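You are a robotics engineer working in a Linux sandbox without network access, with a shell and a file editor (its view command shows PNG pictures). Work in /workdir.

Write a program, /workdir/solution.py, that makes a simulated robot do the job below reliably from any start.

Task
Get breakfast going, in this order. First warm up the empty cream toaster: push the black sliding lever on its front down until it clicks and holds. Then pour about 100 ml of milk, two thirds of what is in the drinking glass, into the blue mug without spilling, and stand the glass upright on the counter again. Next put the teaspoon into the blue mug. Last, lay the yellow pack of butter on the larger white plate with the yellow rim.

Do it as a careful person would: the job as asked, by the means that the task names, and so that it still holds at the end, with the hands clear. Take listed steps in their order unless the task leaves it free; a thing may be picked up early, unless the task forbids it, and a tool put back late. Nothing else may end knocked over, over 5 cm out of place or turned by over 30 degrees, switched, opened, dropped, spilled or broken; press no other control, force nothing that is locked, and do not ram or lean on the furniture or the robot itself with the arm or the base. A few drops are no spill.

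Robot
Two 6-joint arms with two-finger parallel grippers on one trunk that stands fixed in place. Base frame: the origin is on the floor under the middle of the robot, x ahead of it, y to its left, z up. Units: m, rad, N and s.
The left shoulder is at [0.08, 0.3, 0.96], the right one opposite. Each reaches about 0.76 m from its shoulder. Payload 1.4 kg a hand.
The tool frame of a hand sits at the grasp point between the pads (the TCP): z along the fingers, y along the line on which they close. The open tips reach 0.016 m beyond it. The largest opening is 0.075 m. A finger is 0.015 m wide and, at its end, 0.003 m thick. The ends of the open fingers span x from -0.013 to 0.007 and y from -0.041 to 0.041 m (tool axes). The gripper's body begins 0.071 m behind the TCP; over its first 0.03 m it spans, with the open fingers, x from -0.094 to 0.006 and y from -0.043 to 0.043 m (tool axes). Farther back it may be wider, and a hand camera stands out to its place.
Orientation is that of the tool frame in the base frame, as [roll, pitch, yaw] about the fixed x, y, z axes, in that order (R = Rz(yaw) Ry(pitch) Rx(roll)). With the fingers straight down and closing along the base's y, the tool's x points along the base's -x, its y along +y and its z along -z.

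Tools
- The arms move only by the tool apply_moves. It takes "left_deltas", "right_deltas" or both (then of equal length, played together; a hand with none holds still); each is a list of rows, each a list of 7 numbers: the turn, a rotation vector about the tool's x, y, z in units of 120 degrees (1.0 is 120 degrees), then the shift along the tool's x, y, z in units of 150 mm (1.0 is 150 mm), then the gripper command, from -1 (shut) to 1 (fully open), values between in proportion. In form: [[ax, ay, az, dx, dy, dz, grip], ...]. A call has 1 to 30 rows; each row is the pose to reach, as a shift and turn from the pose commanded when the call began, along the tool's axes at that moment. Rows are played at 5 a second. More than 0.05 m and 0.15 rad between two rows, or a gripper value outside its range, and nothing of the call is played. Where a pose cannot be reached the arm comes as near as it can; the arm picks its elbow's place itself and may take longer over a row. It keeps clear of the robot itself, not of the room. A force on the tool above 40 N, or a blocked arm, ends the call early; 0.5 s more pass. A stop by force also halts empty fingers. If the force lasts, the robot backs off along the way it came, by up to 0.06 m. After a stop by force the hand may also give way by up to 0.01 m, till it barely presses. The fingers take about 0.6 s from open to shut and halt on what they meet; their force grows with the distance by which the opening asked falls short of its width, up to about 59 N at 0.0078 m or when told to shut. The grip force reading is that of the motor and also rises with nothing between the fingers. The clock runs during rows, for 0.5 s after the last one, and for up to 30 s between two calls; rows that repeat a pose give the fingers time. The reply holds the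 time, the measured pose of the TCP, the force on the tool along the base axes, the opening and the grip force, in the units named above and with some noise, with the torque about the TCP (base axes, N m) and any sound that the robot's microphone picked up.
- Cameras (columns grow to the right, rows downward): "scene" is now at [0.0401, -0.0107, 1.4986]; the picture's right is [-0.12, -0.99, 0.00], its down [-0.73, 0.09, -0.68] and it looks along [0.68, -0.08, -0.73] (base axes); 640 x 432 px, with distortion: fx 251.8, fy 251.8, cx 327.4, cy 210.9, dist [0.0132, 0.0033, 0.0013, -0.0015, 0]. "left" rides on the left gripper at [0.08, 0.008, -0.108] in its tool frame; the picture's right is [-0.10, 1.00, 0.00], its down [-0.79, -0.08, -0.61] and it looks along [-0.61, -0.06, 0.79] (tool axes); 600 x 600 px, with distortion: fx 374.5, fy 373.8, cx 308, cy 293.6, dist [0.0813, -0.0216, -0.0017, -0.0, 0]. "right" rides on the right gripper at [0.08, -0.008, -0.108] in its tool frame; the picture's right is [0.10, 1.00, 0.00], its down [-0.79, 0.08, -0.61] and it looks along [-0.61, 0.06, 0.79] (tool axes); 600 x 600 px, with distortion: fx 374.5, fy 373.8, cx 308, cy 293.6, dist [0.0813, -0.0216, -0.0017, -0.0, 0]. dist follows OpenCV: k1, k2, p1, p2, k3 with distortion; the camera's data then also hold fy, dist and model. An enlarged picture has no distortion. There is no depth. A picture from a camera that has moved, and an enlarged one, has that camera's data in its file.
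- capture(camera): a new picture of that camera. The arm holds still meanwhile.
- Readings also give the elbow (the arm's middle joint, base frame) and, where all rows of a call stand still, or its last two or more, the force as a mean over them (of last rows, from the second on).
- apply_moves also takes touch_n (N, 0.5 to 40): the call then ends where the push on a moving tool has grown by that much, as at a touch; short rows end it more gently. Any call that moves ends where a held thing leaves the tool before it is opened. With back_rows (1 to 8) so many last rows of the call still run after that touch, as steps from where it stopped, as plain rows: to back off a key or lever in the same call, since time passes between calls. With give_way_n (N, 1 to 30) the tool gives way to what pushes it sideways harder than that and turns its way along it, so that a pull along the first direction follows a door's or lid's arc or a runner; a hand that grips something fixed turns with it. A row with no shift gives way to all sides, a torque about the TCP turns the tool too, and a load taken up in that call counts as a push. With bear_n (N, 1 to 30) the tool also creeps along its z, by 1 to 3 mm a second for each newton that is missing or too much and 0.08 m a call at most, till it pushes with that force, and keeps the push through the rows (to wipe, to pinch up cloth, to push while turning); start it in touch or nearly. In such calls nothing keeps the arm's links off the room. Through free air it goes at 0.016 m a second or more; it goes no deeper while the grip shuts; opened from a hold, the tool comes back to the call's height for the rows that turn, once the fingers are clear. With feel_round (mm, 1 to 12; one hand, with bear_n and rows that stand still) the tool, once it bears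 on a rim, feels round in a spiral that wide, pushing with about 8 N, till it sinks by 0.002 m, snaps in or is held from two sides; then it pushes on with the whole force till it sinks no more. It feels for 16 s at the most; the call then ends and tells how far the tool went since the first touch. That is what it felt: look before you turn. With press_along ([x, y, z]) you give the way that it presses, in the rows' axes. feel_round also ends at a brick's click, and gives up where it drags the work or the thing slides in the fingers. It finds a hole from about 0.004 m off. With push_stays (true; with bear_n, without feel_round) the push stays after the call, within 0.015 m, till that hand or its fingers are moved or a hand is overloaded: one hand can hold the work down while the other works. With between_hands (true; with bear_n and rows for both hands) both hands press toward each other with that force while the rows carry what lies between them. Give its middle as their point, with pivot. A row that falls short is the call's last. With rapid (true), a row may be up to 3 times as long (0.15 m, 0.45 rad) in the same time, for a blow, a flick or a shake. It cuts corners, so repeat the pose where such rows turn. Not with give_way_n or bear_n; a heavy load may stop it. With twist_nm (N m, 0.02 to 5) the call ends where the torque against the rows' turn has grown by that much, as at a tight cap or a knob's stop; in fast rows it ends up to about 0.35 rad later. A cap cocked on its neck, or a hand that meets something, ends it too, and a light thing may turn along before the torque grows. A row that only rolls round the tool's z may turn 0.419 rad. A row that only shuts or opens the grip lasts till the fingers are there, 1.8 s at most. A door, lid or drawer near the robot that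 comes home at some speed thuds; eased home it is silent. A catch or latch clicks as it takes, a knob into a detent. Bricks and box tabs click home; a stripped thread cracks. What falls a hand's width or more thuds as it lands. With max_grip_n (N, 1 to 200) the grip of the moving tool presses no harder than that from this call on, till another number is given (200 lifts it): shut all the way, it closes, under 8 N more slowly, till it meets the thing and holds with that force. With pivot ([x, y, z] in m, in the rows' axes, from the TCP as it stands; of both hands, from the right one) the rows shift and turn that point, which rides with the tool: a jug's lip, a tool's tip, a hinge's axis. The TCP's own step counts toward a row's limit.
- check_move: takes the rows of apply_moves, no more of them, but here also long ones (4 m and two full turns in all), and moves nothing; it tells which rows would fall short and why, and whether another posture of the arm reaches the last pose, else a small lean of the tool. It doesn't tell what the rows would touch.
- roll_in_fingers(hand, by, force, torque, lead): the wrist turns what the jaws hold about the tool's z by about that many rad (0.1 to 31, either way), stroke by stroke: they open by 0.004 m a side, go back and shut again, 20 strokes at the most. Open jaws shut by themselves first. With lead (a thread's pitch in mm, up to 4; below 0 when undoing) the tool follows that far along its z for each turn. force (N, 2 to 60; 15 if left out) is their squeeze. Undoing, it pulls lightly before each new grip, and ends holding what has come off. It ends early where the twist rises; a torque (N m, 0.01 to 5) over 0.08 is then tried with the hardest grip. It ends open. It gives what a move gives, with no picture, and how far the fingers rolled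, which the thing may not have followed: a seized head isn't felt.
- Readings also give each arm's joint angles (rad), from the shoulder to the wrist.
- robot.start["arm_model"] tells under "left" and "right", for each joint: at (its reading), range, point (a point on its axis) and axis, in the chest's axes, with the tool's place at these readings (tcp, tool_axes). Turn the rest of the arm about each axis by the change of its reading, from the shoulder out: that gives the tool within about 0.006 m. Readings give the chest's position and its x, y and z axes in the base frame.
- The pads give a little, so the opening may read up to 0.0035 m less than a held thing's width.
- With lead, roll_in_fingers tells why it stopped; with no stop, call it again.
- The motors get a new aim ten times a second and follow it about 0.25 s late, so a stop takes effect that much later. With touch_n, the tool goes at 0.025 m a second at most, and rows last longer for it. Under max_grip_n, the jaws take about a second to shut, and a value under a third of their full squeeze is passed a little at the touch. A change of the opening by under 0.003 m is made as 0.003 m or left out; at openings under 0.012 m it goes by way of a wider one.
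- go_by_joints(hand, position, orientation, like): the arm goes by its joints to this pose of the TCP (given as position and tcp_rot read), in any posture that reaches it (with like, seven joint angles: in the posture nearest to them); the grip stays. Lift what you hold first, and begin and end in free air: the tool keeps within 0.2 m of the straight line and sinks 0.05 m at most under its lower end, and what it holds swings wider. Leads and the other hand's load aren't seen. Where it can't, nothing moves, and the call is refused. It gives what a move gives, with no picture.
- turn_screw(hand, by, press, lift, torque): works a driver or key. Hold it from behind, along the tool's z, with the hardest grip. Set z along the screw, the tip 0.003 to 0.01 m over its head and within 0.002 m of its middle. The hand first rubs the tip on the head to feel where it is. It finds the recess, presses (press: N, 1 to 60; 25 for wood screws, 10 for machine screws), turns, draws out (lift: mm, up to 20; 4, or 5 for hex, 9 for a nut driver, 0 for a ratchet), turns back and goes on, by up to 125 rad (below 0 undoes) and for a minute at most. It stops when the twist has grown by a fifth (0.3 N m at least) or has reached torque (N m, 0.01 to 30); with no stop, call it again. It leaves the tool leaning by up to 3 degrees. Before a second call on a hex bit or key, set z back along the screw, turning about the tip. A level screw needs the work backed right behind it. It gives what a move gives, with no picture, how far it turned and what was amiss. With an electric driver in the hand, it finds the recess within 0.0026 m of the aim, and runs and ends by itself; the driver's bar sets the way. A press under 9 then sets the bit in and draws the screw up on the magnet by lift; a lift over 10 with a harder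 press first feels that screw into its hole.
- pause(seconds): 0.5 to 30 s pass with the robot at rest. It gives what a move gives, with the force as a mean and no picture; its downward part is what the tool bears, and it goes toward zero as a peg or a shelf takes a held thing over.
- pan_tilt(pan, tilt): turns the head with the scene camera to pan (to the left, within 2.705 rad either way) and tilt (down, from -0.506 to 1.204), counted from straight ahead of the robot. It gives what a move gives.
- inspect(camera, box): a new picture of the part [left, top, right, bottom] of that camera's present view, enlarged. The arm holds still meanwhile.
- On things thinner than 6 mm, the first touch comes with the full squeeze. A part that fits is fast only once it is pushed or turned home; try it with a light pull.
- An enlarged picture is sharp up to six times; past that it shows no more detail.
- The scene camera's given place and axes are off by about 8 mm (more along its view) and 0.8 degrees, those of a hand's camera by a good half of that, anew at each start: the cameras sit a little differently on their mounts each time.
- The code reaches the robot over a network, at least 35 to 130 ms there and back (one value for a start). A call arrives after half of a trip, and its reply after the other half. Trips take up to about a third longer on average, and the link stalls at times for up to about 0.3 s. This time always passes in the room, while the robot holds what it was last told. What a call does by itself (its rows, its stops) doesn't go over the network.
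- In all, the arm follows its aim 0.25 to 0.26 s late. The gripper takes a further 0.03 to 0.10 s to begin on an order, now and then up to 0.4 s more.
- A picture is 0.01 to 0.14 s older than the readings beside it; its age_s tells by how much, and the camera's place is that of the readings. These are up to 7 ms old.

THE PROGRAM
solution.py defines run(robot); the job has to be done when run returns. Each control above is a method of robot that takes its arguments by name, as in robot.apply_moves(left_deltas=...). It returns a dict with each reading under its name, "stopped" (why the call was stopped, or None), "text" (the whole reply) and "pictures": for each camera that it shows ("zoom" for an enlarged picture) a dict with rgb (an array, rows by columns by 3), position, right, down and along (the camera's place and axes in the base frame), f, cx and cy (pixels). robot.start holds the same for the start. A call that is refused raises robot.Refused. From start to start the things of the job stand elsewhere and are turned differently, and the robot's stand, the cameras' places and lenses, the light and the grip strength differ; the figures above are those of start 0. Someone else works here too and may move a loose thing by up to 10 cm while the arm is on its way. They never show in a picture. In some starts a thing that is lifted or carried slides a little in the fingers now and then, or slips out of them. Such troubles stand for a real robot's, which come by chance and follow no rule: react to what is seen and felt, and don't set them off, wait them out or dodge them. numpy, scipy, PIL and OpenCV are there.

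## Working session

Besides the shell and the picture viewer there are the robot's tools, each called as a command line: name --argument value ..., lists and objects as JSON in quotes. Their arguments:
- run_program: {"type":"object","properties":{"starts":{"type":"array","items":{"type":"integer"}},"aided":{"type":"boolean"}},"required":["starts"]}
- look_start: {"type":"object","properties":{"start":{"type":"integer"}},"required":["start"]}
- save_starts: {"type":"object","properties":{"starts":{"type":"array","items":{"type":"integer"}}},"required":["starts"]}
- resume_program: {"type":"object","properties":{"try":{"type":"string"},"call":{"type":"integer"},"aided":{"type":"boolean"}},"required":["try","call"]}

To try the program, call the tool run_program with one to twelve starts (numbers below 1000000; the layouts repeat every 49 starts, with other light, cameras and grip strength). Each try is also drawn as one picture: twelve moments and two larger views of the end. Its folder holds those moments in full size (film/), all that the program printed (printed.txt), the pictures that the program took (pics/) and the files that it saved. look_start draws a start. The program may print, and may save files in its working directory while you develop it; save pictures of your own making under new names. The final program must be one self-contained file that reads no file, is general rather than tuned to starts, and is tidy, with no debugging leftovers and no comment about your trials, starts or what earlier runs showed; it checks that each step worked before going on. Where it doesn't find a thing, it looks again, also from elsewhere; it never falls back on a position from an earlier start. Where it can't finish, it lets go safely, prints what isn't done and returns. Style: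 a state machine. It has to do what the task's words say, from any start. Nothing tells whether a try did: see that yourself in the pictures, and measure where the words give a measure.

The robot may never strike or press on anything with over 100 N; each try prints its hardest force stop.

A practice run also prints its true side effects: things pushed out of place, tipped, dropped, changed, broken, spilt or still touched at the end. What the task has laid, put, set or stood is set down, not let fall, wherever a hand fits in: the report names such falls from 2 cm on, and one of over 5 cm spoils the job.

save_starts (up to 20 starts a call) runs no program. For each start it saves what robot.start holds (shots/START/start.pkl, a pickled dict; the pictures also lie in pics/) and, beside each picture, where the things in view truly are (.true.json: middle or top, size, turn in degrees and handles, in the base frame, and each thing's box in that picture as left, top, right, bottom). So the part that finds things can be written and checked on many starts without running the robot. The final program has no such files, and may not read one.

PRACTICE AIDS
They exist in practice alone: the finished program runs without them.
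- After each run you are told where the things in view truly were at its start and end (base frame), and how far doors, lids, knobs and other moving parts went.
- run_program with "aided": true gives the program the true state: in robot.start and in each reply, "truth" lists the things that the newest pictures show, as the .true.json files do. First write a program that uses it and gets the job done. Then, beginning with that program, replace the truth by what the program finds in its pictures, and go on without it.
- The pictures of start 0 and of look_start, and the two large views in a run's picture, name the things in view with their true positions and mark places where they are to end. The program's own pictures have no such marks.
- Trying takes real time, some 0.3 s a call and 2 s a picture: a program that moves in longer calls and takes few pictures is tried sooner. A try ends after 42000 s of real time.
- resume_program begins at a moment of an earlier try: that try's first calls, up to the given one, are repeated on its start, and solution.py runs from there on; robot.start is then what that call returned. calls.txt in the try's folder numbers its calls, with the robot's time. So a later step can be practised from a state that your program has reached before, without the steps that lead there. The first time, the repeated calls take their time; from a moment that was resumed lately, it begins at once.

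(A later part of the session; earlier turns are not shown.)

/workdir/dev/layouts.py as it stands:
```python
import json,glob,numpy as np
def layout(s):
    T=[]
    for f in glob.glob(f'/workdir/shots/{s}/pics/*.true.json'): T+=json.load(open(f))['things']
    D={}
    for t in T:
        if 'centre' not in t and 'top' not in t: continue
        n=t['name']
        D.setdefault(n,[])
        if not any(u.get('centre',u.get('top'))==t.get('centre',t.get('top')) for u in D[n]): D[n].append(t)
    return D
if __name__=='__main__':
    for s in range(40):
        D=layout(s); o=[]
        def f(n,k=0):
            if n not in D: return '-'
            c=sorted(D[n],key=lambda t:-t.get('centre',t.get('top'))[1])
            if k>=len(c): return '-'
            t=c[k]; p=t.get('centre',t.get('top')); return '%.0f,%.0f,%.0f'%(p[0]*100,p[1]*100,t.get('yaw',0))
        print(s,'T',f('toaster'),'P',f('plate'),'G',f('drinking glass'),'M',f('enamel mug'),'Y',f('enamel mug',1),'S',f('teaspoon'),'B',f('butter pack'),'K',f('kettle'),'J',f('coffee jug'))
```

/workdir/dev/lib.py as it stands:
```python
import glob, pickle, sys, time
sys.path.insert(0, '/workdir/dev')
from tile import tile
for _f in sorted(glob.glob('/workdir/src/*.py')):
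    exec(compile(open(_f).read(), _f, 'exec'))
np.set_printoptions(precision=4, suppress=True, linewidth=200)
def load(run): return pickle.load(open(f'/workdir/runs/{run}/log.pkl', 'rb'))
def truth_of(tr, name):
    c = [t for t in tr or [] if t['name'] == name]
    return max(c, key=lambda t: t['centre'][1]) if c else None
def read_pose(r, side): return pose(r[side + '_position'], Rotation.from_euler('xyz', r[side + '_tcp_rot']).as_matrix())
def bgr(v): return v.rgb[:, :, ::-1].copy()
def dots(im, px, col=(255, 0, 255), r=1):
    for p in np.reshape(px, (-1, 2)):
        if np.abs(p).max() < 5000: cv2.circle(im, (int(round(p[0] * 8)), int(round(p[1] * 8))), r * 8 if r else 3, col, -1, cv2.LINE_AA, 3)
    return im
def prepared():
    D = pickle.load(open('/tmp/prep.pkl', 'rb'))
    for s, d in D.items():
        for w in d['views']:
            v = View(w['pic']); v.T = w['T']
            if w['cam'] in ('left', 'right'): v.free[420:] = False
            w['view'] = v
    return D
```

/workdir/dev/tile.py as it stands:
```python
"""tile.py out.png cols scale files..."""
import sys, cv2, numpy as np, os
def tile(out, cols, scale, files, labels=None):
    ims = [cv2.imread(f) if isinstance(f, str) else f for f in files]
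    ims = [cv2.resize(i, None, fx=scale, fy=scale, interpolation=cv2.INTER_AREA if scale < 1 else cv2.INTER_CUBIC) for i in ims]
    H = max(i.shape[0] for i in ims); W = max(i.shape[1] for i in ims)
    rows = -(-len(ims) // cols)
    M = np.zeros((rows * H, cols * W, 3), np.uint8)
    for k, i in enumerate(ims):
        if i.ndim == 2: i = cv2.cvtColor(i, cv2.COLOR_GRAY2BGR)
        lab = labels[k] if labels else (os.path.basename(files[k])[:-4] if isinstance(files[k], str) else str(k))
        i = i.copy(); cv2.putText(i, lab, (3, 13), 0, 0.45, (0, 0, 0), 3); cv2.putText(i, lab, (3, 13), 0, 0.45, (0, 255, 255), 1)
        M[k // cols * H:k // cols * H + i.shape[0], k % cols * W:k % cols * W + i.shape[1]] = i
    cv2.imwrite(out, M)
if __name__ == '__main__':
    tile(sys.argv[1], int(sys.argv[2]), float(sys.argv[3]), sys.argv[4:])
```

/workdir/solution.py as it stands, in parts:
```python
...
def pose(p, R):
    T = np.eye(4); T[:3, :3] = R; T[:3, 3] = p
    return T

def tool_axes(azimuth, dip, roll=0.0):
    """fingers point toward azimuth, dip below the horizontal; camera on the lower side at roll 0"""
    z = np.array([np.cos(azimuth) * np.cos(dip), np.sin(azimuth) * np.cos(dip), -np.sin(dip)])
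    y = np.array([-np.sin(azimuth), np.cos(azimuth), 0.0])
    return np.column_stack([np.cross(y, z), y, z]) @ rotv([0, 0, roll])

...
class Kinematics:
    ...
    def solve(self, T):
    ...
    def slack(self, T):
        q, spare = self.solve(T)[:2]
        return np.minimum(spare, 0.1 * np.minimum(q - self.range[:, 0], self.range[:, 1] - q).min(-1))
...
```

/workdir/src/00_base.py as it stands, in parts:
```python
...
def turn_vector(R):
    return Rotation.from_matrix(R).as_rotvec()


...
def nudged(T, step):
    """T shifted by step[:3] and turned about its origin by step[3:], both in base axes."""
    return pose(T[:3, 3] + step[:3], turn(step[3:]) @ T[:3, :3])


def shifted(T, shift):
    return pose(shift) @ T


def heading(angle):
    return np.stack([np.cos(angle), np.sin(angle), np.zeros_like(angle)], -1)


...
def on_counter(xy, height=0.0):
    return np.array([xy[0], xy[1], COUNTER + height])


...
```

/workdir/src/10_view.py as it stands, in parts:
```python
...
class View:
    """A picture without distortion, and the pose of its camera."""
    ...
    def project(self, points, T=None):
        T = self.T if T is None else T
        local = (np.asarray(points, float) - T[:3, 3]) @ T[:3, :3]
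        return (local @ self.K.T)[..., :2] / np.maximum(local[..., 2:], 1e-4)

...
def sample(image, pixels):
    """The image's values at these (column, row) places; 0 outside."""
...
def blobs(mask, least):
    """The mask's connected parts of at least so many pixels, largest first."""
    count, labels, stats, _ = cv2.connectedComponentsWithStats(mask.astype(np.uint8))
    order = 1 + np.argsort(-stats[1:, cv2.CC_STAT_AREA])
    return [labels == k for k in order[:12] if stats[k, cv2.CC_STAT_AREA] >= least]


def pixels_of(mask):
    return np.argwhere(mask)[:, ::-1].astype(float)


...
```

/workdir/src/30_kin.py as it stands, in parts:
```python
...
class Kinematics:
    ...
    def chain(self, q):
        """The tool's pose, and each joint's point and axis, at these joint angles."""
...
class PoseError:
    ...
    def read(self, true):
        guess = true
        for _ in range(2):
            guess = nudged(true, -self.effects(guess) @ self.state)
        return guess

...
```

View /tmp/a.png

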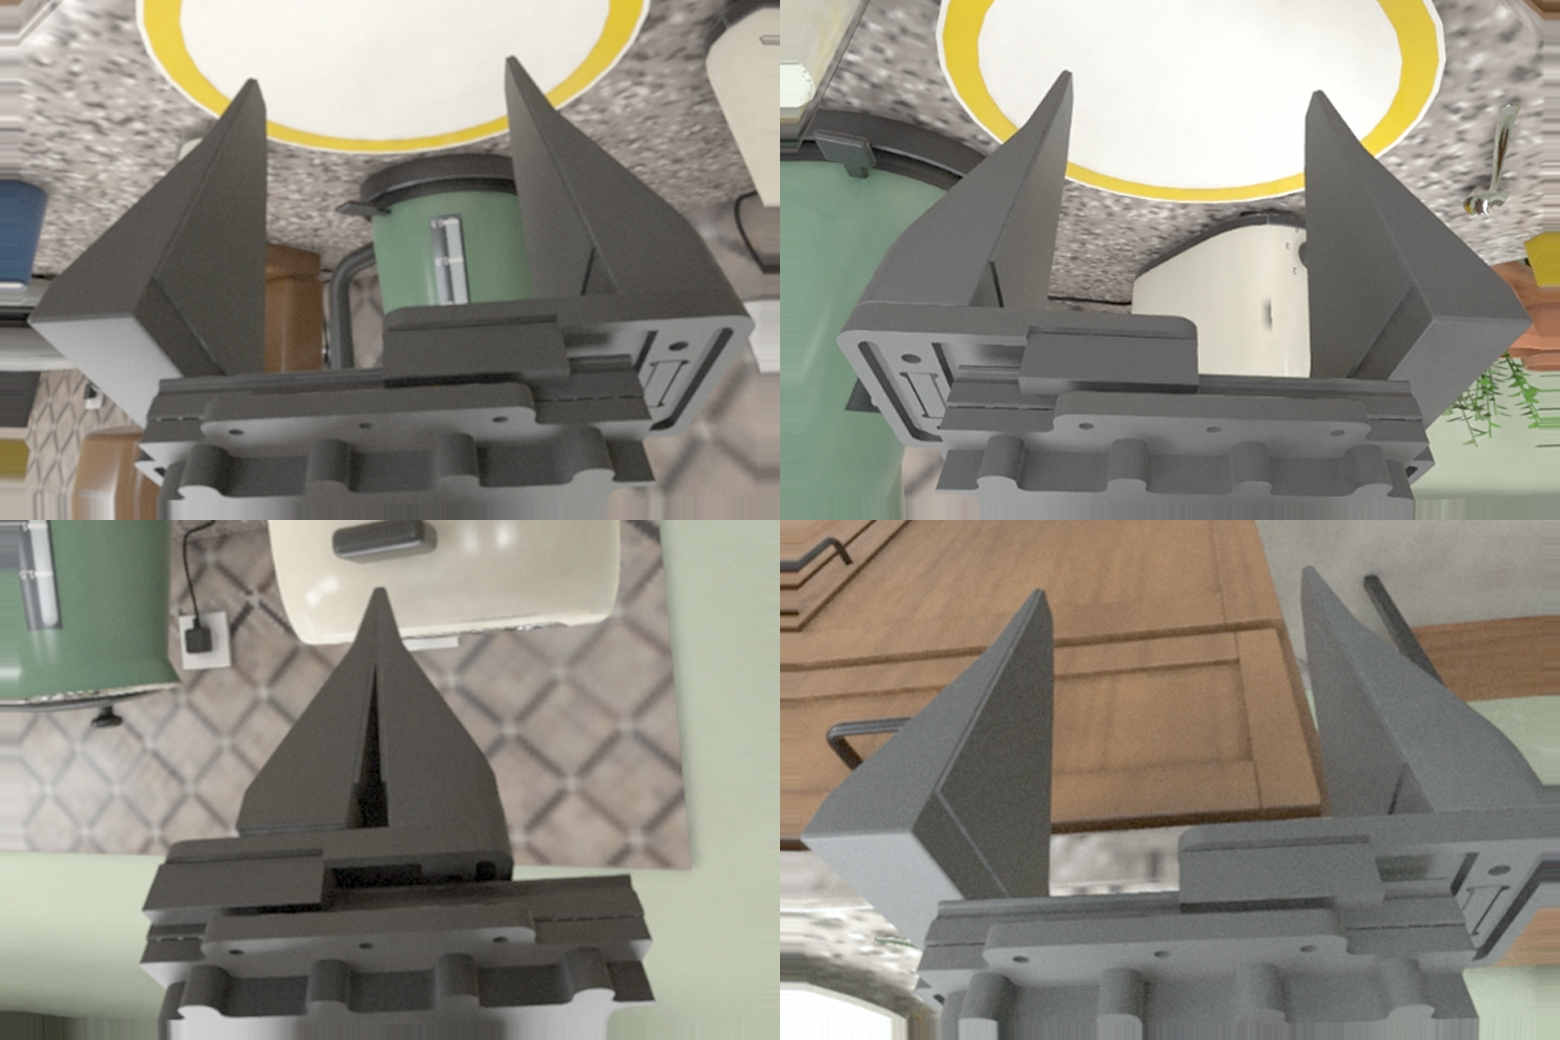

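```bash
cd /workdir; cat > /tmp/f2.py <<'E'
import sys; sys.path.insert(0,'/workdir/dev')
from lib import *
runs=['006_start0','006_start1','006_start4']+['007_start%d'%s for s in (51,52,54,56,62,63,73,74)]
def tips(view, guess):
    out=[]
    for u,v in np.round(guess).astype(int):
        big=cv2.resize(view.grey[v-45:v+45,u-45:u+45],None,fx=4,fy=4,interpolation=cv2.INTER_CUBIC)
        dark=big<(np.percentile(big,90)+np.percentile(big,8))/2
        part=blobs(cv2.morphologyEx(dark.astype(np.uint8),cv2.MORPH_OPEN,np.ones((9,9))),500)[0]
        p=pixels_of(part); top=p[:,1].min(); q=p[p[:,1]<top+10]
        out.append((np.array([q[:,0].mean(),top-0.5])+0.5)/4-0.5+[u-45,v-45])
    return np.array(out)
A=[]; ims=[]
for run in runs:
    for tag,cam,c,tr,r in load(run):
        if tag!='plate': continue
        v=View(c); v.T=np.linalg.inv(read_pose(r,cam))@v.T
        h=r[cam+'_opening']/2+0.0015
        P=np.array([[0.004,-h,0.016],[0.004,h,0.016]]); g=v.project(P); t=tips(v,g)
        first=v.T
        def mis(s):
            v.T=nudged(first,s); return np.concatenate([(v.project(P)-t).ravel()/0.4,s[:3]/0.004,s[3:]/0.008])
        s=optimize.least_squares(mis,np.zeros(6),x_scale=0.01).x; m=mis(s)
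        print(run,cam,first[:3,3],r[cam+'_opening'],(t-g).ravel().round(1),(s[:3]*1000).round(1),np.degrees(s[3:]).round(2),m[:4].round(1))
        A.append((cam,s,v))
print(np.mean([a[1]*([1,1,1,1,1,1] if a[0]=='left' else [1,-1,1,-1,1,-1]) for a in A],0),np.std([a[1] for a in A],0))
# silhouettes onto the finger planes
pickle.dump([(a[0],a[2].rgb,a[2].K,a[2].T) for a in A],open('/tmp/mounts.pkl','wb'))
rows=[]
for plane in ('y','x'):
  row=[]
  for sg in (1,-1):
    acc=[]
    for cam,s,v in A:
        sy=sg*(1 if cam=='left' else -1)
        z,w=np.meshgrid(0.03-np.arange(480)*0.00025,np.arange(480)*0.00025,indexing='ij')
        P=np.stack([0.02-w,0*w+sy*0.0375,z],-1) if plane=='y' else np.stack([0*w+0.006,sy*w,z],-1)
        acc.append(sample(v.rgb,v.project(P))[...,::-1].astype(float))
    im=(255*(np.mean(acc,0)/255)**0.6).astype(np.uint8)
    for k in range(0,480,40): im[k,::3]=(0,0,255); im[::3,k]=(0,0,255)
    row.append(im)
  rows.append(np.hstack(row))
cv2.imwrite('/tmp/a.png',np.vstack(rows))
E
python3 /tmp/f2.py
```

```text
006_start0 left [ 0.08    0.0077 -0.1081] 0.075 [11.9  9.3 12.1  9.8] [ 3.2 -4.   2. ] [0.15 0.12 0.04] [-0.  0. -0. -0.]
006_start0 right [ 0.079  -0.0076 -0.1078] 0.075 [-44.4 -31.1  34.4 -45.6] [-28.3   4.   28.1] [-1.92 -0.32  3.82] [ 0.4 -1.6 -0.4  1.7]
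006_start1 left [ 0.079   0.0076 -0.1078] 0.0749 [-0.4 -2.5  7.3 -3.4] [-3.4 -1.5  3.8] [ 0.01 -0.03  0.05] [ 0.1 -0.  -0.1  0. ]
006_start1 right [ 0.0798 -0.0076 -0.1083] 0.0749 [-43.6 -19.5  39.8 -45.8] [-28.2   3.2  31. ] [-2.97 -0.26  5.81] [ 0.3 -2.4 -0.3  2.5]
006_start4 left [ 0.0791  0.0078 -0.1076] 0.075 [-45.2 -21.2   5.4  11.6] [-15.4   4.   24.6] [ 3.77 -0.01 -6.79] [ 0.2  3.4 -0.1 -3.3]
006_start4 right [ 0.0801 -0.0075 -0.1084] 0.075 [-44.6 -36.1  43.7 -19.6] [-29.    2.5  33.8] [ 0.7  -0.24 -1.28] [ 0.3  0.6 -0.3 -0.6]
007_start51 left [ 0.0799  0.0086 -0.1082] 0.075 [  5.1 -13.8   5.1 -15.6] [-4.  -2.2 -3.3] [-0.09 -0.17  0.32] [-0.  -0.1  0.   0.2]
007_start51 right [ 0.0793 -0.0084 -0.1081] 0.075 [-1.9 -7.  10.8 -5.8] [-6.3 -0.8  6.1] [ 0.04 -0.08  0.06] [ 0.1  0.  -0.1  0. ]
007_start52 left [ 0.0791  0.0077 -0.1077] 0.0749 [-13.9  -0.9 -15.5  -1.2] [-0.4  5.2 -1. ] [-0.2  -0.03 -0.01] [ 0.  -0.   0.   0.1]
007_start52 right [ 0.0801 -0.0079 -0.1086] 0.0749 [12.4  9.4  6.7  8.4] [ 4.4 -3.9 -1.4] [0.07 0.1  0.12] [-0.1 -0.1  0.1  0. ]
007_start54 left [ 0.0792  0.0079 -0.1077] 0.075 [4.1 7.1 9.6 4.4] [-0.2 -2.4  4.4] [-0.27  0.07  0.57] [ 0.  -0.3 -0.   0.3]
007_start54 right [ 0.0796 -0.0076 -0.1083] 0.075 [-5.8  5.6 -6.   5.4] [1.9 1.9 1. ] [-0.06  0.07 -0.04] [ 0. -0.  0. -0.]
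007_start56 left [ 0.0803  0.0082 -0.1082] 0.0749 [-4.8 -6.4  3.6 -8.8] [-5.2 -0.3  3.4] [-0.18 -0.09  0.29] [ 0.1 -0.2 -0.1  0.2]
007_start56 right [ 0.0796 -0.008  -0.1079] 0.0749 [-9.6 -4.6 -5.4 -2.8] [-2.3  2.8  1.6] [ 0.09 -0.04 -0.33] [ 0.   0.2 -0.  -0.2]
007_start62 left [ 0.0795  0.0073 -0.1077] 0.0749 [-11.7  -2.4  -0.7  -2.7] [-4.8  1.6  5.9] [ 0.02 -0.03 -0.2 ] [ 0.1  0.1 -0.1 -0.1]
007_start62 right [ 0.0796 -0.0074 -0.108 ] 0.0749 [-14.2  -7.4  -1.8  -4.7] [-5.7  3.2  5.8] [ 0.1  -0.06 -0.36] [ 0.1  0.2 -0.1 -0.2]
007_start63 left [ 0.0795  0.0083 -0.1075] 0.075 [-12.    0.6  -3.5  -0.6] [-3.4  2.3  5. ] [-0.15 -0.01  0.04] [ 0.1 -0.1 -0.1  0.1]
007_start63 right [ 0.0797 -0.0082 -0.1083] 0.075 [-17.   -1.6  -9.9  -1.5] [-2.4  4.8  3.6] [-0.2  -0.01  0.01] [ 0.1 -0.1 -0.1  0.1]
007_start73 left [ 0.0803  0.0076 -0.1079] 0.075 [ 7.3 -6.4  4.6 -6.8] [-0.6 -2.2 -3.3] [ 0.02 -0.07  0.13] [-0.1 -0.   0.   0.1]
007_start73 right [ 0.0796 -0.0077 -0.108 ] 0.075 [-0.3 -7.4  3.9 -7.4] [-3.6 -0.3  0.9] [-0.06 -0.09  0.15] [ 0.  -0.1 -0.1  0.1]
007_start74 left [ 0.0788  0.008  -0.1082] 0.075 [ 1.5  0.9  4.8 -0.3] [-1.  -1.2  2. ] [-0.09  0.01  0.22] [ 0.  -0.1 -0.   0.1]
007_start74 right [ 0.0792 -0.0079 -0.1093] 0.075 [-16.8  -2.1  15.5   1.2] [-10.5   1.2  17.2] [ 0.09 -0.   -0.1 ] [ 0.3  0.1 -0.3 -0.1]
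[-0.0066 -0.0009  0.0078  0.0056 -0.0009 -0.0105] [0.0096 0.0027 0.011  0.0195 0.0019 0.0366]
```

```bash
cd /workdir; sed -i 's/+0.0015$/+0.002/; s/        A.append((cam,s,v))/        if np.abs(t-g).max()<16.5 and abs(s[2])<0.01: A.append((cam,s,v))/; s/^        print(run,cam.*$//' /tmp/f2.py; python3 /tmp/f2.py
```

```text
[-0.0012 -0.001   0.0008 -0.0006 -0.0003  0.0021] [0.0031 0.0025 0.003  0.002  0.0013 0.004 ]
```

View /tmp/a.png

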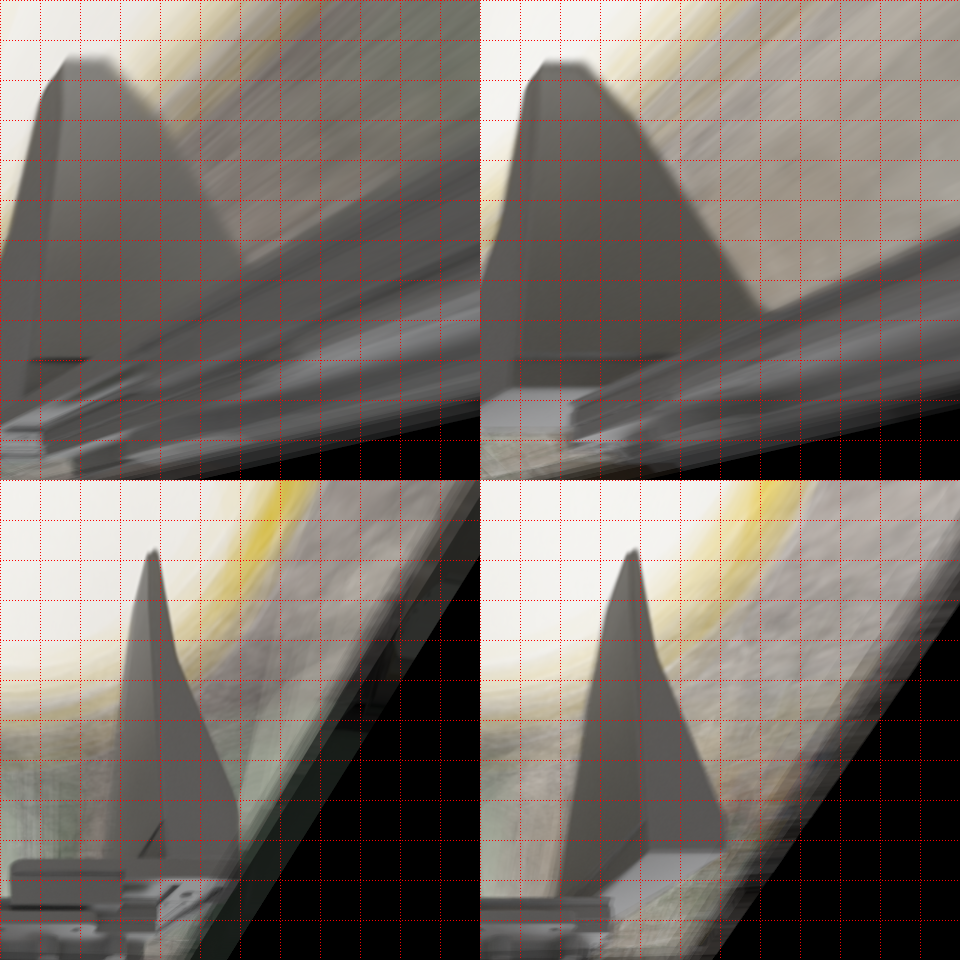

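```bash
cd /workdir; cat > /tmp/f3.py <<'E'
import sys; sys.path.insert(0,'/workdir/dev')
from lib import *
D=prepared(); rows=[]
for s in ('0','52'):
    d=D[s]; row=[]
    t=truth_of(d['views'][0]['truth'],'toaster lever'); h=np.array(t['handles'][0])+d['offset']
    out=heading(np.radians(186)); along=np.cross(UP,out)
    for w in [w for w in d['views'] if w['tag']=='tile'][:1]+[w for w in d['views'] if w['tag'] in('lever60','lever38')]:
        v=w['view']
        z,y=np.meshgrid(0.21-np.arange(440)*0.0005,-0.1+np.arange(400)*0.0005,indexing='ij')
        P=on_counter(h)-out*0.014+y[...,None]*along+z[...,None]*UP
        im=sample(bgr(v),v.project(P))
        for k in range(0,440,40): im[k+20 if k<420 else 0,::3]=(0,0,255); im[::3,min(k,399)]=(0,0,255)
        row.append(im); print(s,w['tag'],v.eye-h)
    rows.append(np.hstack(row))
cv2.imwrite('/tmp/a.png',np.vstack(rows))
E
python3 /tmp/f3.py
```

```text
0 tile [-0.6003 -0.2027  0.4392]
0 lever38 [-0.1681  0.0362  0.0324]
52 tile [-0.5829 -0.184   0.4329]
52 lever60 [-0.2007  0.0515  0.0665]
52 lever38 [-0.1622  0.0425  0.0302]Traceback (most recent call last):
  File "/tmp/f3.py", line 16, in <module>
    cv2.imwrite('/tmp/a.png',np.vstack(rows))
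                             ~~~~~~~~~^^^^^^
    return _nx.concatenate(arrs, 0, dtype=dtype, casting=casting)
           ~~~~~~~~~~~~~~~^^^^^^^^^^^^^^^^^^^^^^^^^^^^^^^^^^^^^^^
ValueError: all the input array dimensions except for the concatenation axis must match exactly, but along dimension 1, the array at index 0 has size 800 and the array at index 1 has size 1200
```

```bash
cd /workdir; sed -i "s/for s in ('0','52')/for s in ('54','52')/" /tmp/f3.py; python3 /tmp/f3.py
```

```text
54 tile [-0.6033 -0.1856  0.4446]
54 lever60 [-0.1938  0.0474  0.0632]
54 lever38 [-0.159   0.0393  0.0316]
52 tile [-0.5829 -0.184   0.4329]
52 lever60 [-0.2007  0.0515  0.0665]
52 lever38 [-0.1622  0.0425  0.0302]
```

View /tmp/a.png

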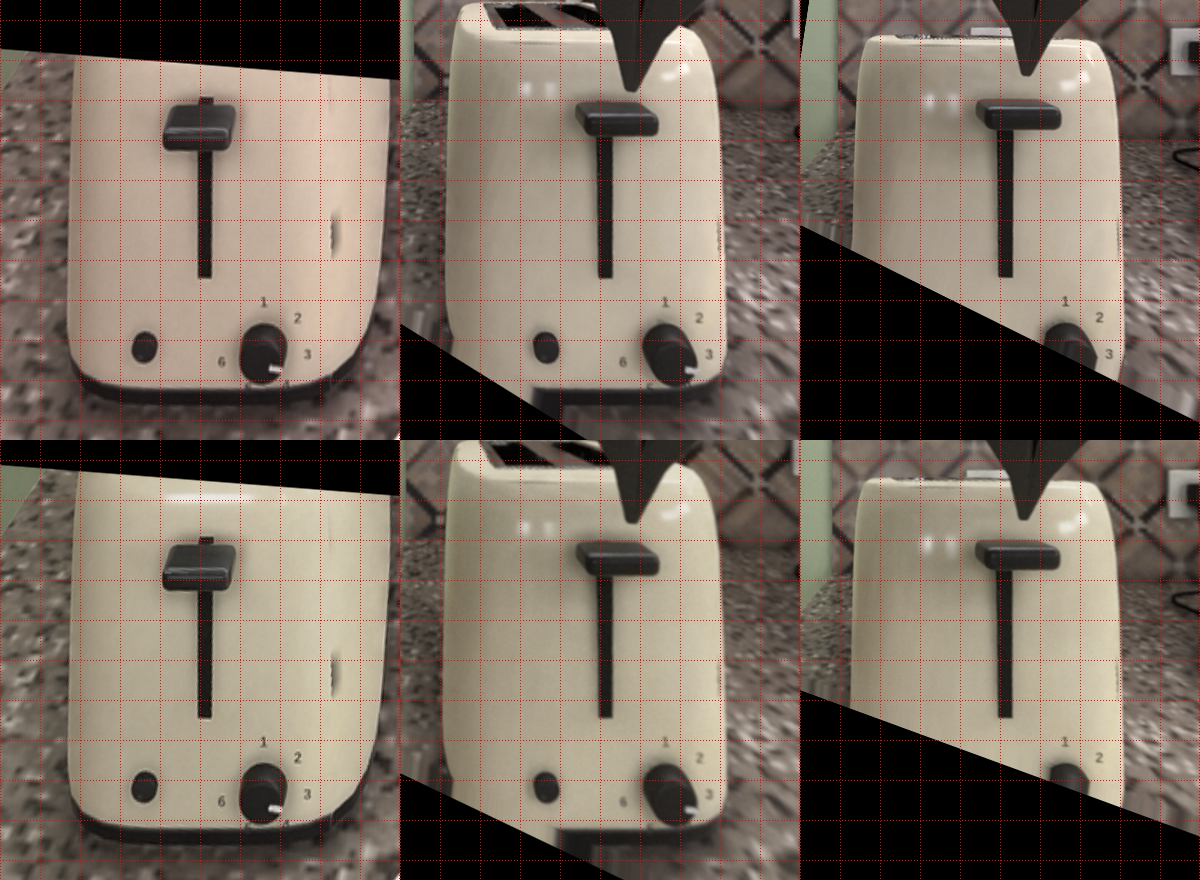

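```bash
cd /workdir
cat > dev/build.py <<'E'
"""build.py [extra files]: src/*.py (+ extras) -> solution.py"""
import glob,sys
parts=[open(f).read() for f in sorted(glob.glob('/workdir/src/*.py'))+sys.argv[1:]]
text=''.join(parts)
compile(text,'solution.py','exec')
open('/workdir/solution.py','w').write(text)
print(len(text.splitlines()),'lines')
E
cat > dev/x_motion.py <<'E'

import pickle
def run(robot):
    K = Kinematics(robot.start['arm_model']['right'], np.array(robot.start['chest position']))
    rd = lambda r: pose(r['right_position'], Rotation.from_euler('xyz', r['right_tcp_rot']).as_matrix())
    aim = rd(robot.start); log = []
    def play(poses):
        nonlocal aim
        rows = []
        for T in poses:
            d = np.linalg.inv(aim) @ T
            rows.append([*(turn_vector(d[:3, :3]) / np.radians(120)), *(d[:3, 3] / 0.15), 1])
        r = robot.apply_moves(right_deltas=rows)
        aim = poses[-1]
        return r
    def path(T, step=0.03):
        a, b = K.solve(aim)[0], K.solve(T)[0]
        n = int(min(28, max(2, np.linalg.norm((T - aim)[:3, 3]) / step * 1.6, np.abs(a - b).sum() / 0.09)))
        s = np.arange(1, n + 1) / n; s = s * s * (3 - 2 * s)
        return [K.chain(a + (b - a) * k)[0] for k in s]
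    print(robot.check_move(right_deltas=[[0, 0, 0, 0, 0, -0.1, 1]])['text'][:400])
    play([shifted(aim, [-0.025 * k, 0, 0]) for k in (1, 2, 3, 4)])
    play(path(pose([0.33, -0.3, 1.1], tool_axes(0, 1.0))))
    rng = np.random.default_rng(0)
    for k in range(14):
        while True:
            T = pose([rng.uniform(0.4, 0.56), rng.uniform(-0.4, -0.1), rng.uniform(1.08, 1.14)], tool_axes(rng.uniform(-0.4, 0.5), rng.uniform(0.7, 1.1), rng.uniform(-0.8, 0.8)))
            if K.slack(T) > 0.01: break
        q0 = K.solve(aim)[0]; p = path(T); r = play(p + [p[-1]] * (k % 2) * 2)
        err = lambda r: np.concatenate([(T - rd(r))[:3, 3], turn_vector(T[:3, :3] @ rd(r)[:3, :3].T)])
        o = [err(r)]
        log.append((q0, K.solve(T)[0], np.array(r['right_joint angles'])[[0, 1, 3, 4, 5, 6]], K.solve(rd(r))[0], r['right_contact_force']))
        for it in range(4):
            r = play([nudged(aim, o[-1])] * 2); o.append(err(r))
        print(k, len(p), ' | '.join('%.1f %.1f %.1f/%.1f' % (*(e[:3] * 1000), np.degrees(np.linalg.norm(e[3:]))) for e in o))
    print(r['text'])
    pickle.dump(log, open('log.pkl', 'wb'))
E
python3 dev/build.py dev/x_motion.py
```

```text
643 lines
```

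run_program --starts '[49]'

```text
start 49: the program ran to its end; ended at 129 s after 73 calls; force stops 0; side effects: none; picture: runs/008_start49/film.png
truly, at the start (base frame, m): toaster lever middle [0.761, 0.198, 1.016], slid to -0.0 (shut 0.0, open 0.076); drinking glass middle [0.578, -0.21, 0.945], turned -104.0 degrees; enamel mug middle [0.569, -0.354, 0.93], turned -106.0 degrees; teaspoon middle [0.533, 0.185, 0.897], turned -124.0 degrees; butter pack middle [0.531, 0.314, 0.91], turned 20.0 degrees; plate middle [0.58, -0.02, 0.899], turned 0.0 degrees; toaster cancel button middle [0.653, 0.217, 0.928], slid to -0.0 (shut 0.0, open 0.002); toaster browning dial middle [0.655, 0.157, 0.928], turned to 100.0 degrees (shut 0.0, open 250.0); kettle switch middle [0.707, -0.163, 0.928], turned to 0.0 degrees (shut 0.0, open 14.0); tea drawer middle [0.681, -0.435, 0.724], slid to 0.0 (shut 0.0, open 0.359); enamel mug middle [0.543, -0.624, 0.93], turned 160.0 degrees; cutlery drawer middle [0.681, 0.108, 0.724], slid to 0.0 (shut 0.0, open 0.359); toaster middle [0.792, 0.201, 0.985], turned -84.0 degrees; coffee jug middle [0.742, -0.497, 0.996], turned 176.0 degrees; kettle middle [0.807, -0.163, 1.004], turned -104.0 degrees
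truly, at the end (base frame, m): toaster lever middle [0.761, 0.198, 1.016], slid to -0.0 (shut 0.0, open 0.076); drinking glass middle [0.578, -0.21, 0.945], turned -104.0 degrees; enamel mug middle [0.569, -0.354, 0.93], turned -106.0 degrees; teaspoon middle [0.533, 0.185, 0.897], turned -124.0 degrees; butter pack middle [0.531, 0.314, 0.91], turned 20.0 degrees; plate middle [0.58, -0.02, 0.899], turned 0.0 degrees; toaster cancel button middle [0.653, 0.217, 0.928], slid to -0.0 (shut 0.0, open 0.002); coffee jug middle [0.742, -0.497, 0.996], turned 176.0 degrees; kettle switch middle [0.707, -0.163, 0.928], turned to 0.0 degrees (shut 0.0, open 14.0); toaster browning dial middle [0.655, 0.157, 0.928], turned to 100.0 degrees (shut 0.0, open 250.0); coffee machine switch middle [0.681, -0.551, 0.908], turned to -7.0 degrees (shut -7.0, open 7.0); coffee machine lid middle [0.808, -0.501, 1.196], turned to -0.0 degrees (shut 0.0, open 100.0); kettle lid middle [0.814, -0.136, 1.105], turned to -0.0 degrees (shut 0.0, open 82.0); enamel mug middle [0.543, -0.624, 0.93], turned 160.0 degrees; kettle middle [0.807, -0.163, 1.004], turned -104.0 degrees; coffee machine middle [0.802, -0.501, 1.037], turned -94.0 degrees
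truly, parts that move: toaster lever slides from 0 (shut) to 76 (open) mm: -0 at the start, -0 to -0 on the way, -0 at the end; toaster cancel button slides from 0 (shut) to 2 (open) mm: -0 at the start, -0 to -0 on the way, -0 at the end; toaster browning dial turns from 0 (shut) to 250 (open) degrees: 100 at the start, 100 to 100 on the way, 100 at the end; kettle switch turns from 0 (shut) to 14 (open) degrees: 0 at the start, 0 to 0 on the way, 0 at the end; tea drawer slides from 0 (shut) to 359 (open) mm: 0 at the start, 0 to 0 on the way, 0 at the end; cutlery drawer slides from 0 (shut) to 359 (open) mm: 0 at the start, 0 to 0 on the way, 0 at the end; kettle lid turns from 0 (shut) to 82 (open) degrees: -0 at the start, -0 to -0 on the way, -0 at the end; coffee machine lid turns from 0 (shut) to 100 (open) degrees: -0 at the start, -0 to -0 on the way, -0 at the end
every row is in reach
0 26 2.7 -2.0 -1.0/0.8 | -0.4 -1.1 -0.6/0.1 | -0.8 0.6 0.4/0.2 | -0.7 0.5 0.4/0.2 | -2.0 0.4 1.8/0.2
1 28 1.4 1.7 -0.4/0.5 | -1.2 -0.2 -1.9/0.4 | -0.5 -0.4 1.5/0.2 | 0.4 0.1 1.6/0.4 | -0.4 -0.3 1.1/0.2
2 28 -0.1 -2.8 3.2/1.0 | -0.0 0.4 -0.3/0.2 | -0.0 0.6 -0.3/0.2 | 1.1 0.5 -0.0/0.3 | 0.8 0.4 -0.2/0.2
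3 21 2.3 -0.8 -0.8/0.3 | -0.2 -0.1 -0.5/0.2 | -0.4 -0.0 -0.6/0.1 | -0.3 -0.0 -0.5/0.1 | -0.5 -0.5 0.8/0.1
4 10 -0.7 -1.2 4.2/0.7 | -0.1 0.8 2.0/0.3 | -0.2 -0.0 -0.2/0.4 | 0.6 -0.1 -2.3/0.4 | 0.5 0.2 -1.9/0.5
5 17 -0.3 -2.5 2.7/0.6 | -0.4 1.0 1.1/0.3 | -0.4 0.8 1.0/0.3 | -0.2 0.6 -1.3/0.3 | 0.8 -0.1 -0.6/0.2
6 16 3.2 -1.7 0.3/0.7 | -0.9 0.6 -1.3/0.4 | -0.9 -0.4 -1.4/0.3 | -0.3 -0.2 -0.2/0.1 | -0.2 -0.0 -0.2/0.2
7 28 -0.1 0.1 0.7/0.2 | 0.4 0.1 -0.8/0.2 | 0.6 0.5 -0.4/0.0 | 0.6 0.4 -0.4/0.0 | 0.6 0.4 -0.5/0.0
8 9 3.0 0.4 -0.8/0.3 | -1.5 -1.6 -2.0/0.6 | -1.4 0.8 1.3/0.4 | -0.7 0.2 5.1/0.5 | 0.5 0.1 1.9/0.5
9 28 -0.2 -1.0 3.6/0.8 | -0.2 0.3 2.0/0.6 | -0.3 0.5 1.2/0.4 | -0.1 -0.4 -0.6/0.3 | 0.3 0.0 -0.5/0.3
10 20 0.7 -0.6 0.5/0.9 | 0.4 0.1 -0.9/0.1 | 0.3 0.2 -0.9/0.1 | 0.3 -0.0 -0.8/0.1 | -1.2 -0.3 3.6/0.4
11 21 2.6 -1.7 -3.6/0.8 | 0.5 -1.1 2.7/0.3 | -1.5 0.7 1.0/0.3 | -1.2 0.3 0.9/0.2 | -0.6 -0.1 0.6/0.3
12 28 -0.9 -1.1 2.4/0.3 | -0.1 0.2 2.6/0.5 | 0.1 0.5 1.6/0.4 | 0.3 -1.3 -1.2/0.4 | 0.8 -0.6 -2.0/0.5
13 21 1.3 -2.8 -3.2/1.0 | -0.4 0.1 -0.9/0.3 | -1.1 0.5 9.1/0.9 | -0.4 0.1 -2.8/0.4 | -0.7 0.6 0.5/0.2
time_s: 128.6
left_position: [0.3988, 0.2971, 0.8853]
left_tcp_rot: [-3.133, 0.007, 3.131]
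left_contact_force: [-1.1, 0.3, -0.4]
left_moment: [0.0, 0.03, -0.03]
left_opening: 0.0751
left_grip_force: 0.1
left_joint angles: [0.005, 0.466, 0.0, 1.627, 1.042, 1.562, -0.005]
left_elbow: [0.199, 0.2988, 1.1961]
right_position: [0.5428, -0.3328, 1.087]
right_tcp_rot: [3.08, 0.635, 2.893]
right_contact_force: [0.5, 1.0, 0.2]
right_moment: [0.02, 0.0, -0.01]
right_opening: 0.0751
right_grip_force: 0.1
right_joint angles: [-0.065, 0.531, 0.0, 0.791, 1.185, 1.618, 0.148]
right_elbow: [0.2129, -0.3099, 1.1879]
right joints allow a turn about the tool's z of: [1.92, -2.269]
chest position: [-0.0001, 0.0, 0.96]
chest axes: [[1.0, 0.0, 0.0], [0.0, 1.0, 0.0], [0.0, 0.0, 1.0]]
head pan, tilt: [-0.11, 0.716]
```

```bash
cd /workdir; python3 - <<'E'
import sys; sys.path.insert(0,'/workdir/dev')
from lib import *
np.set_printoptions(precision=1,suppress=True)
for q0,q1,q,qs,f in load('008_start49'):
    print(np.sign(q1-q0)*(np.abs(q1-q0)>0.03),(q1-qs)*1000,(q-qs)*1000,f)
E
```

```text
[-1.  1. -1. -0.  1.  1.] [-2.8  9.5 -8.3 -1.2  4.7  9.6] [ 1.3 -1.5  2.5 -0.6  2.4  0.7] [-4.8, 0.2, -3.4]
[ 1.  1. -1.  1. -1. -1.] [  1.1  11.8 -17.6   7.5  -5.3  -5. ] [ 0.9 -0.4  0.4 -0.8 -1.3 -0.7] [-3.9, -1.0, -3.4]
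[-1. -1.  1. -1.  1.  1.] [-4.9 -7.1 -1.1 -1.1  6.2  5.6] [-1.2  0.3 -0.5  0.9  0.   0.2] [4.5, 1.6, 3.1]
[-1.  1. -1. -1. -1. -1.] [-4.6  7.1 -5.4 -2.7 -7.6 -3. ] [-0.3 -1.6  2.7 -2.5  0.9  1.6] [-2.2, 0.1, -0.8]
[-1. -1.  1. -1. -1.  1.] [ -7.5  -4.4  -6.6   3.4 -11.4   2.9] [-1.  -1.4 -0.5  0.1 -1.  -0.5] [-1.6, 0.4, -2.0]
[-1. -1.  1. -1.  0. -1.] [ -7.8  -3.   -4.2   2.1  -4.6 -12. ] [-1.7 -0.6  0.5 -0.3  0.1 -0.5] [3.7, -0.6, 1.2]
[ 0.  1. -1. -1.  1.  1.] [ -1.2   5.7  -3.8 -10.2   5.6   7.1] [ 0.7 -0.1 -0.7  0.6  0.1  0.6] [-1.5, 0.5, -1.9]
[ 1.  1. -1.  1.  1.  1.] [ 1.9  4.6 -9.8  8.9  3.9  4.7] [-1.2 -1.5  0.8 -0.2 -1.9 -1.4] [-2.7, -3.5, -3.4]
[-1.  1. -1. -1. -1. -1.] [ -3.7   5.2  -1.1 -10.1  -5.   -6.3] [ 1.4 -0.2  2.  -1.4  1.5  0.4] [-6.8, -1.4, -6.6]
[-1. -1.  1. -1. -1. -1.] [ -5.1  -6.2  -1.3  -3.1 -10.1  -9.1] [ 0.1  0.3 -0.6  0.4 -0.4  0. ] [3.3, 1.8, 2.3]
[ 1.  1. -1.  1.  1. -1.] [  1.6  11.3 -19.2  15.4   6.6 -10.8] [-0.2  0.9 -1.2  2.2 -2.  -0.8] [-5.7, -3.8, -7.5]
[-1.  1. -1. -1.  0.  1.] [-6.1 11.1 -5.   1.9 -2.1  6.4] [ 0.6  0.4 -1.   2.4  1.4  1.7] [-1.5, 0.6, 0.8]
[-1. -1.  1. -1. -1. -1.] [-3.9 -5.2 -1.7  1.5 -4.3 -3.8] [ 0.6  0.   0.8 -1.6 -0.9  0.4] [6.2, 1.7, 6.4]
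[-1.  1. -1.  1.  1.  1.] [ -4.6  13.4 -10.9   6.4   5.4   8.7] [-1.   1.  -2.1  1.3  0.5 -0.9] [-4.5, 0.2, -3.2]
```

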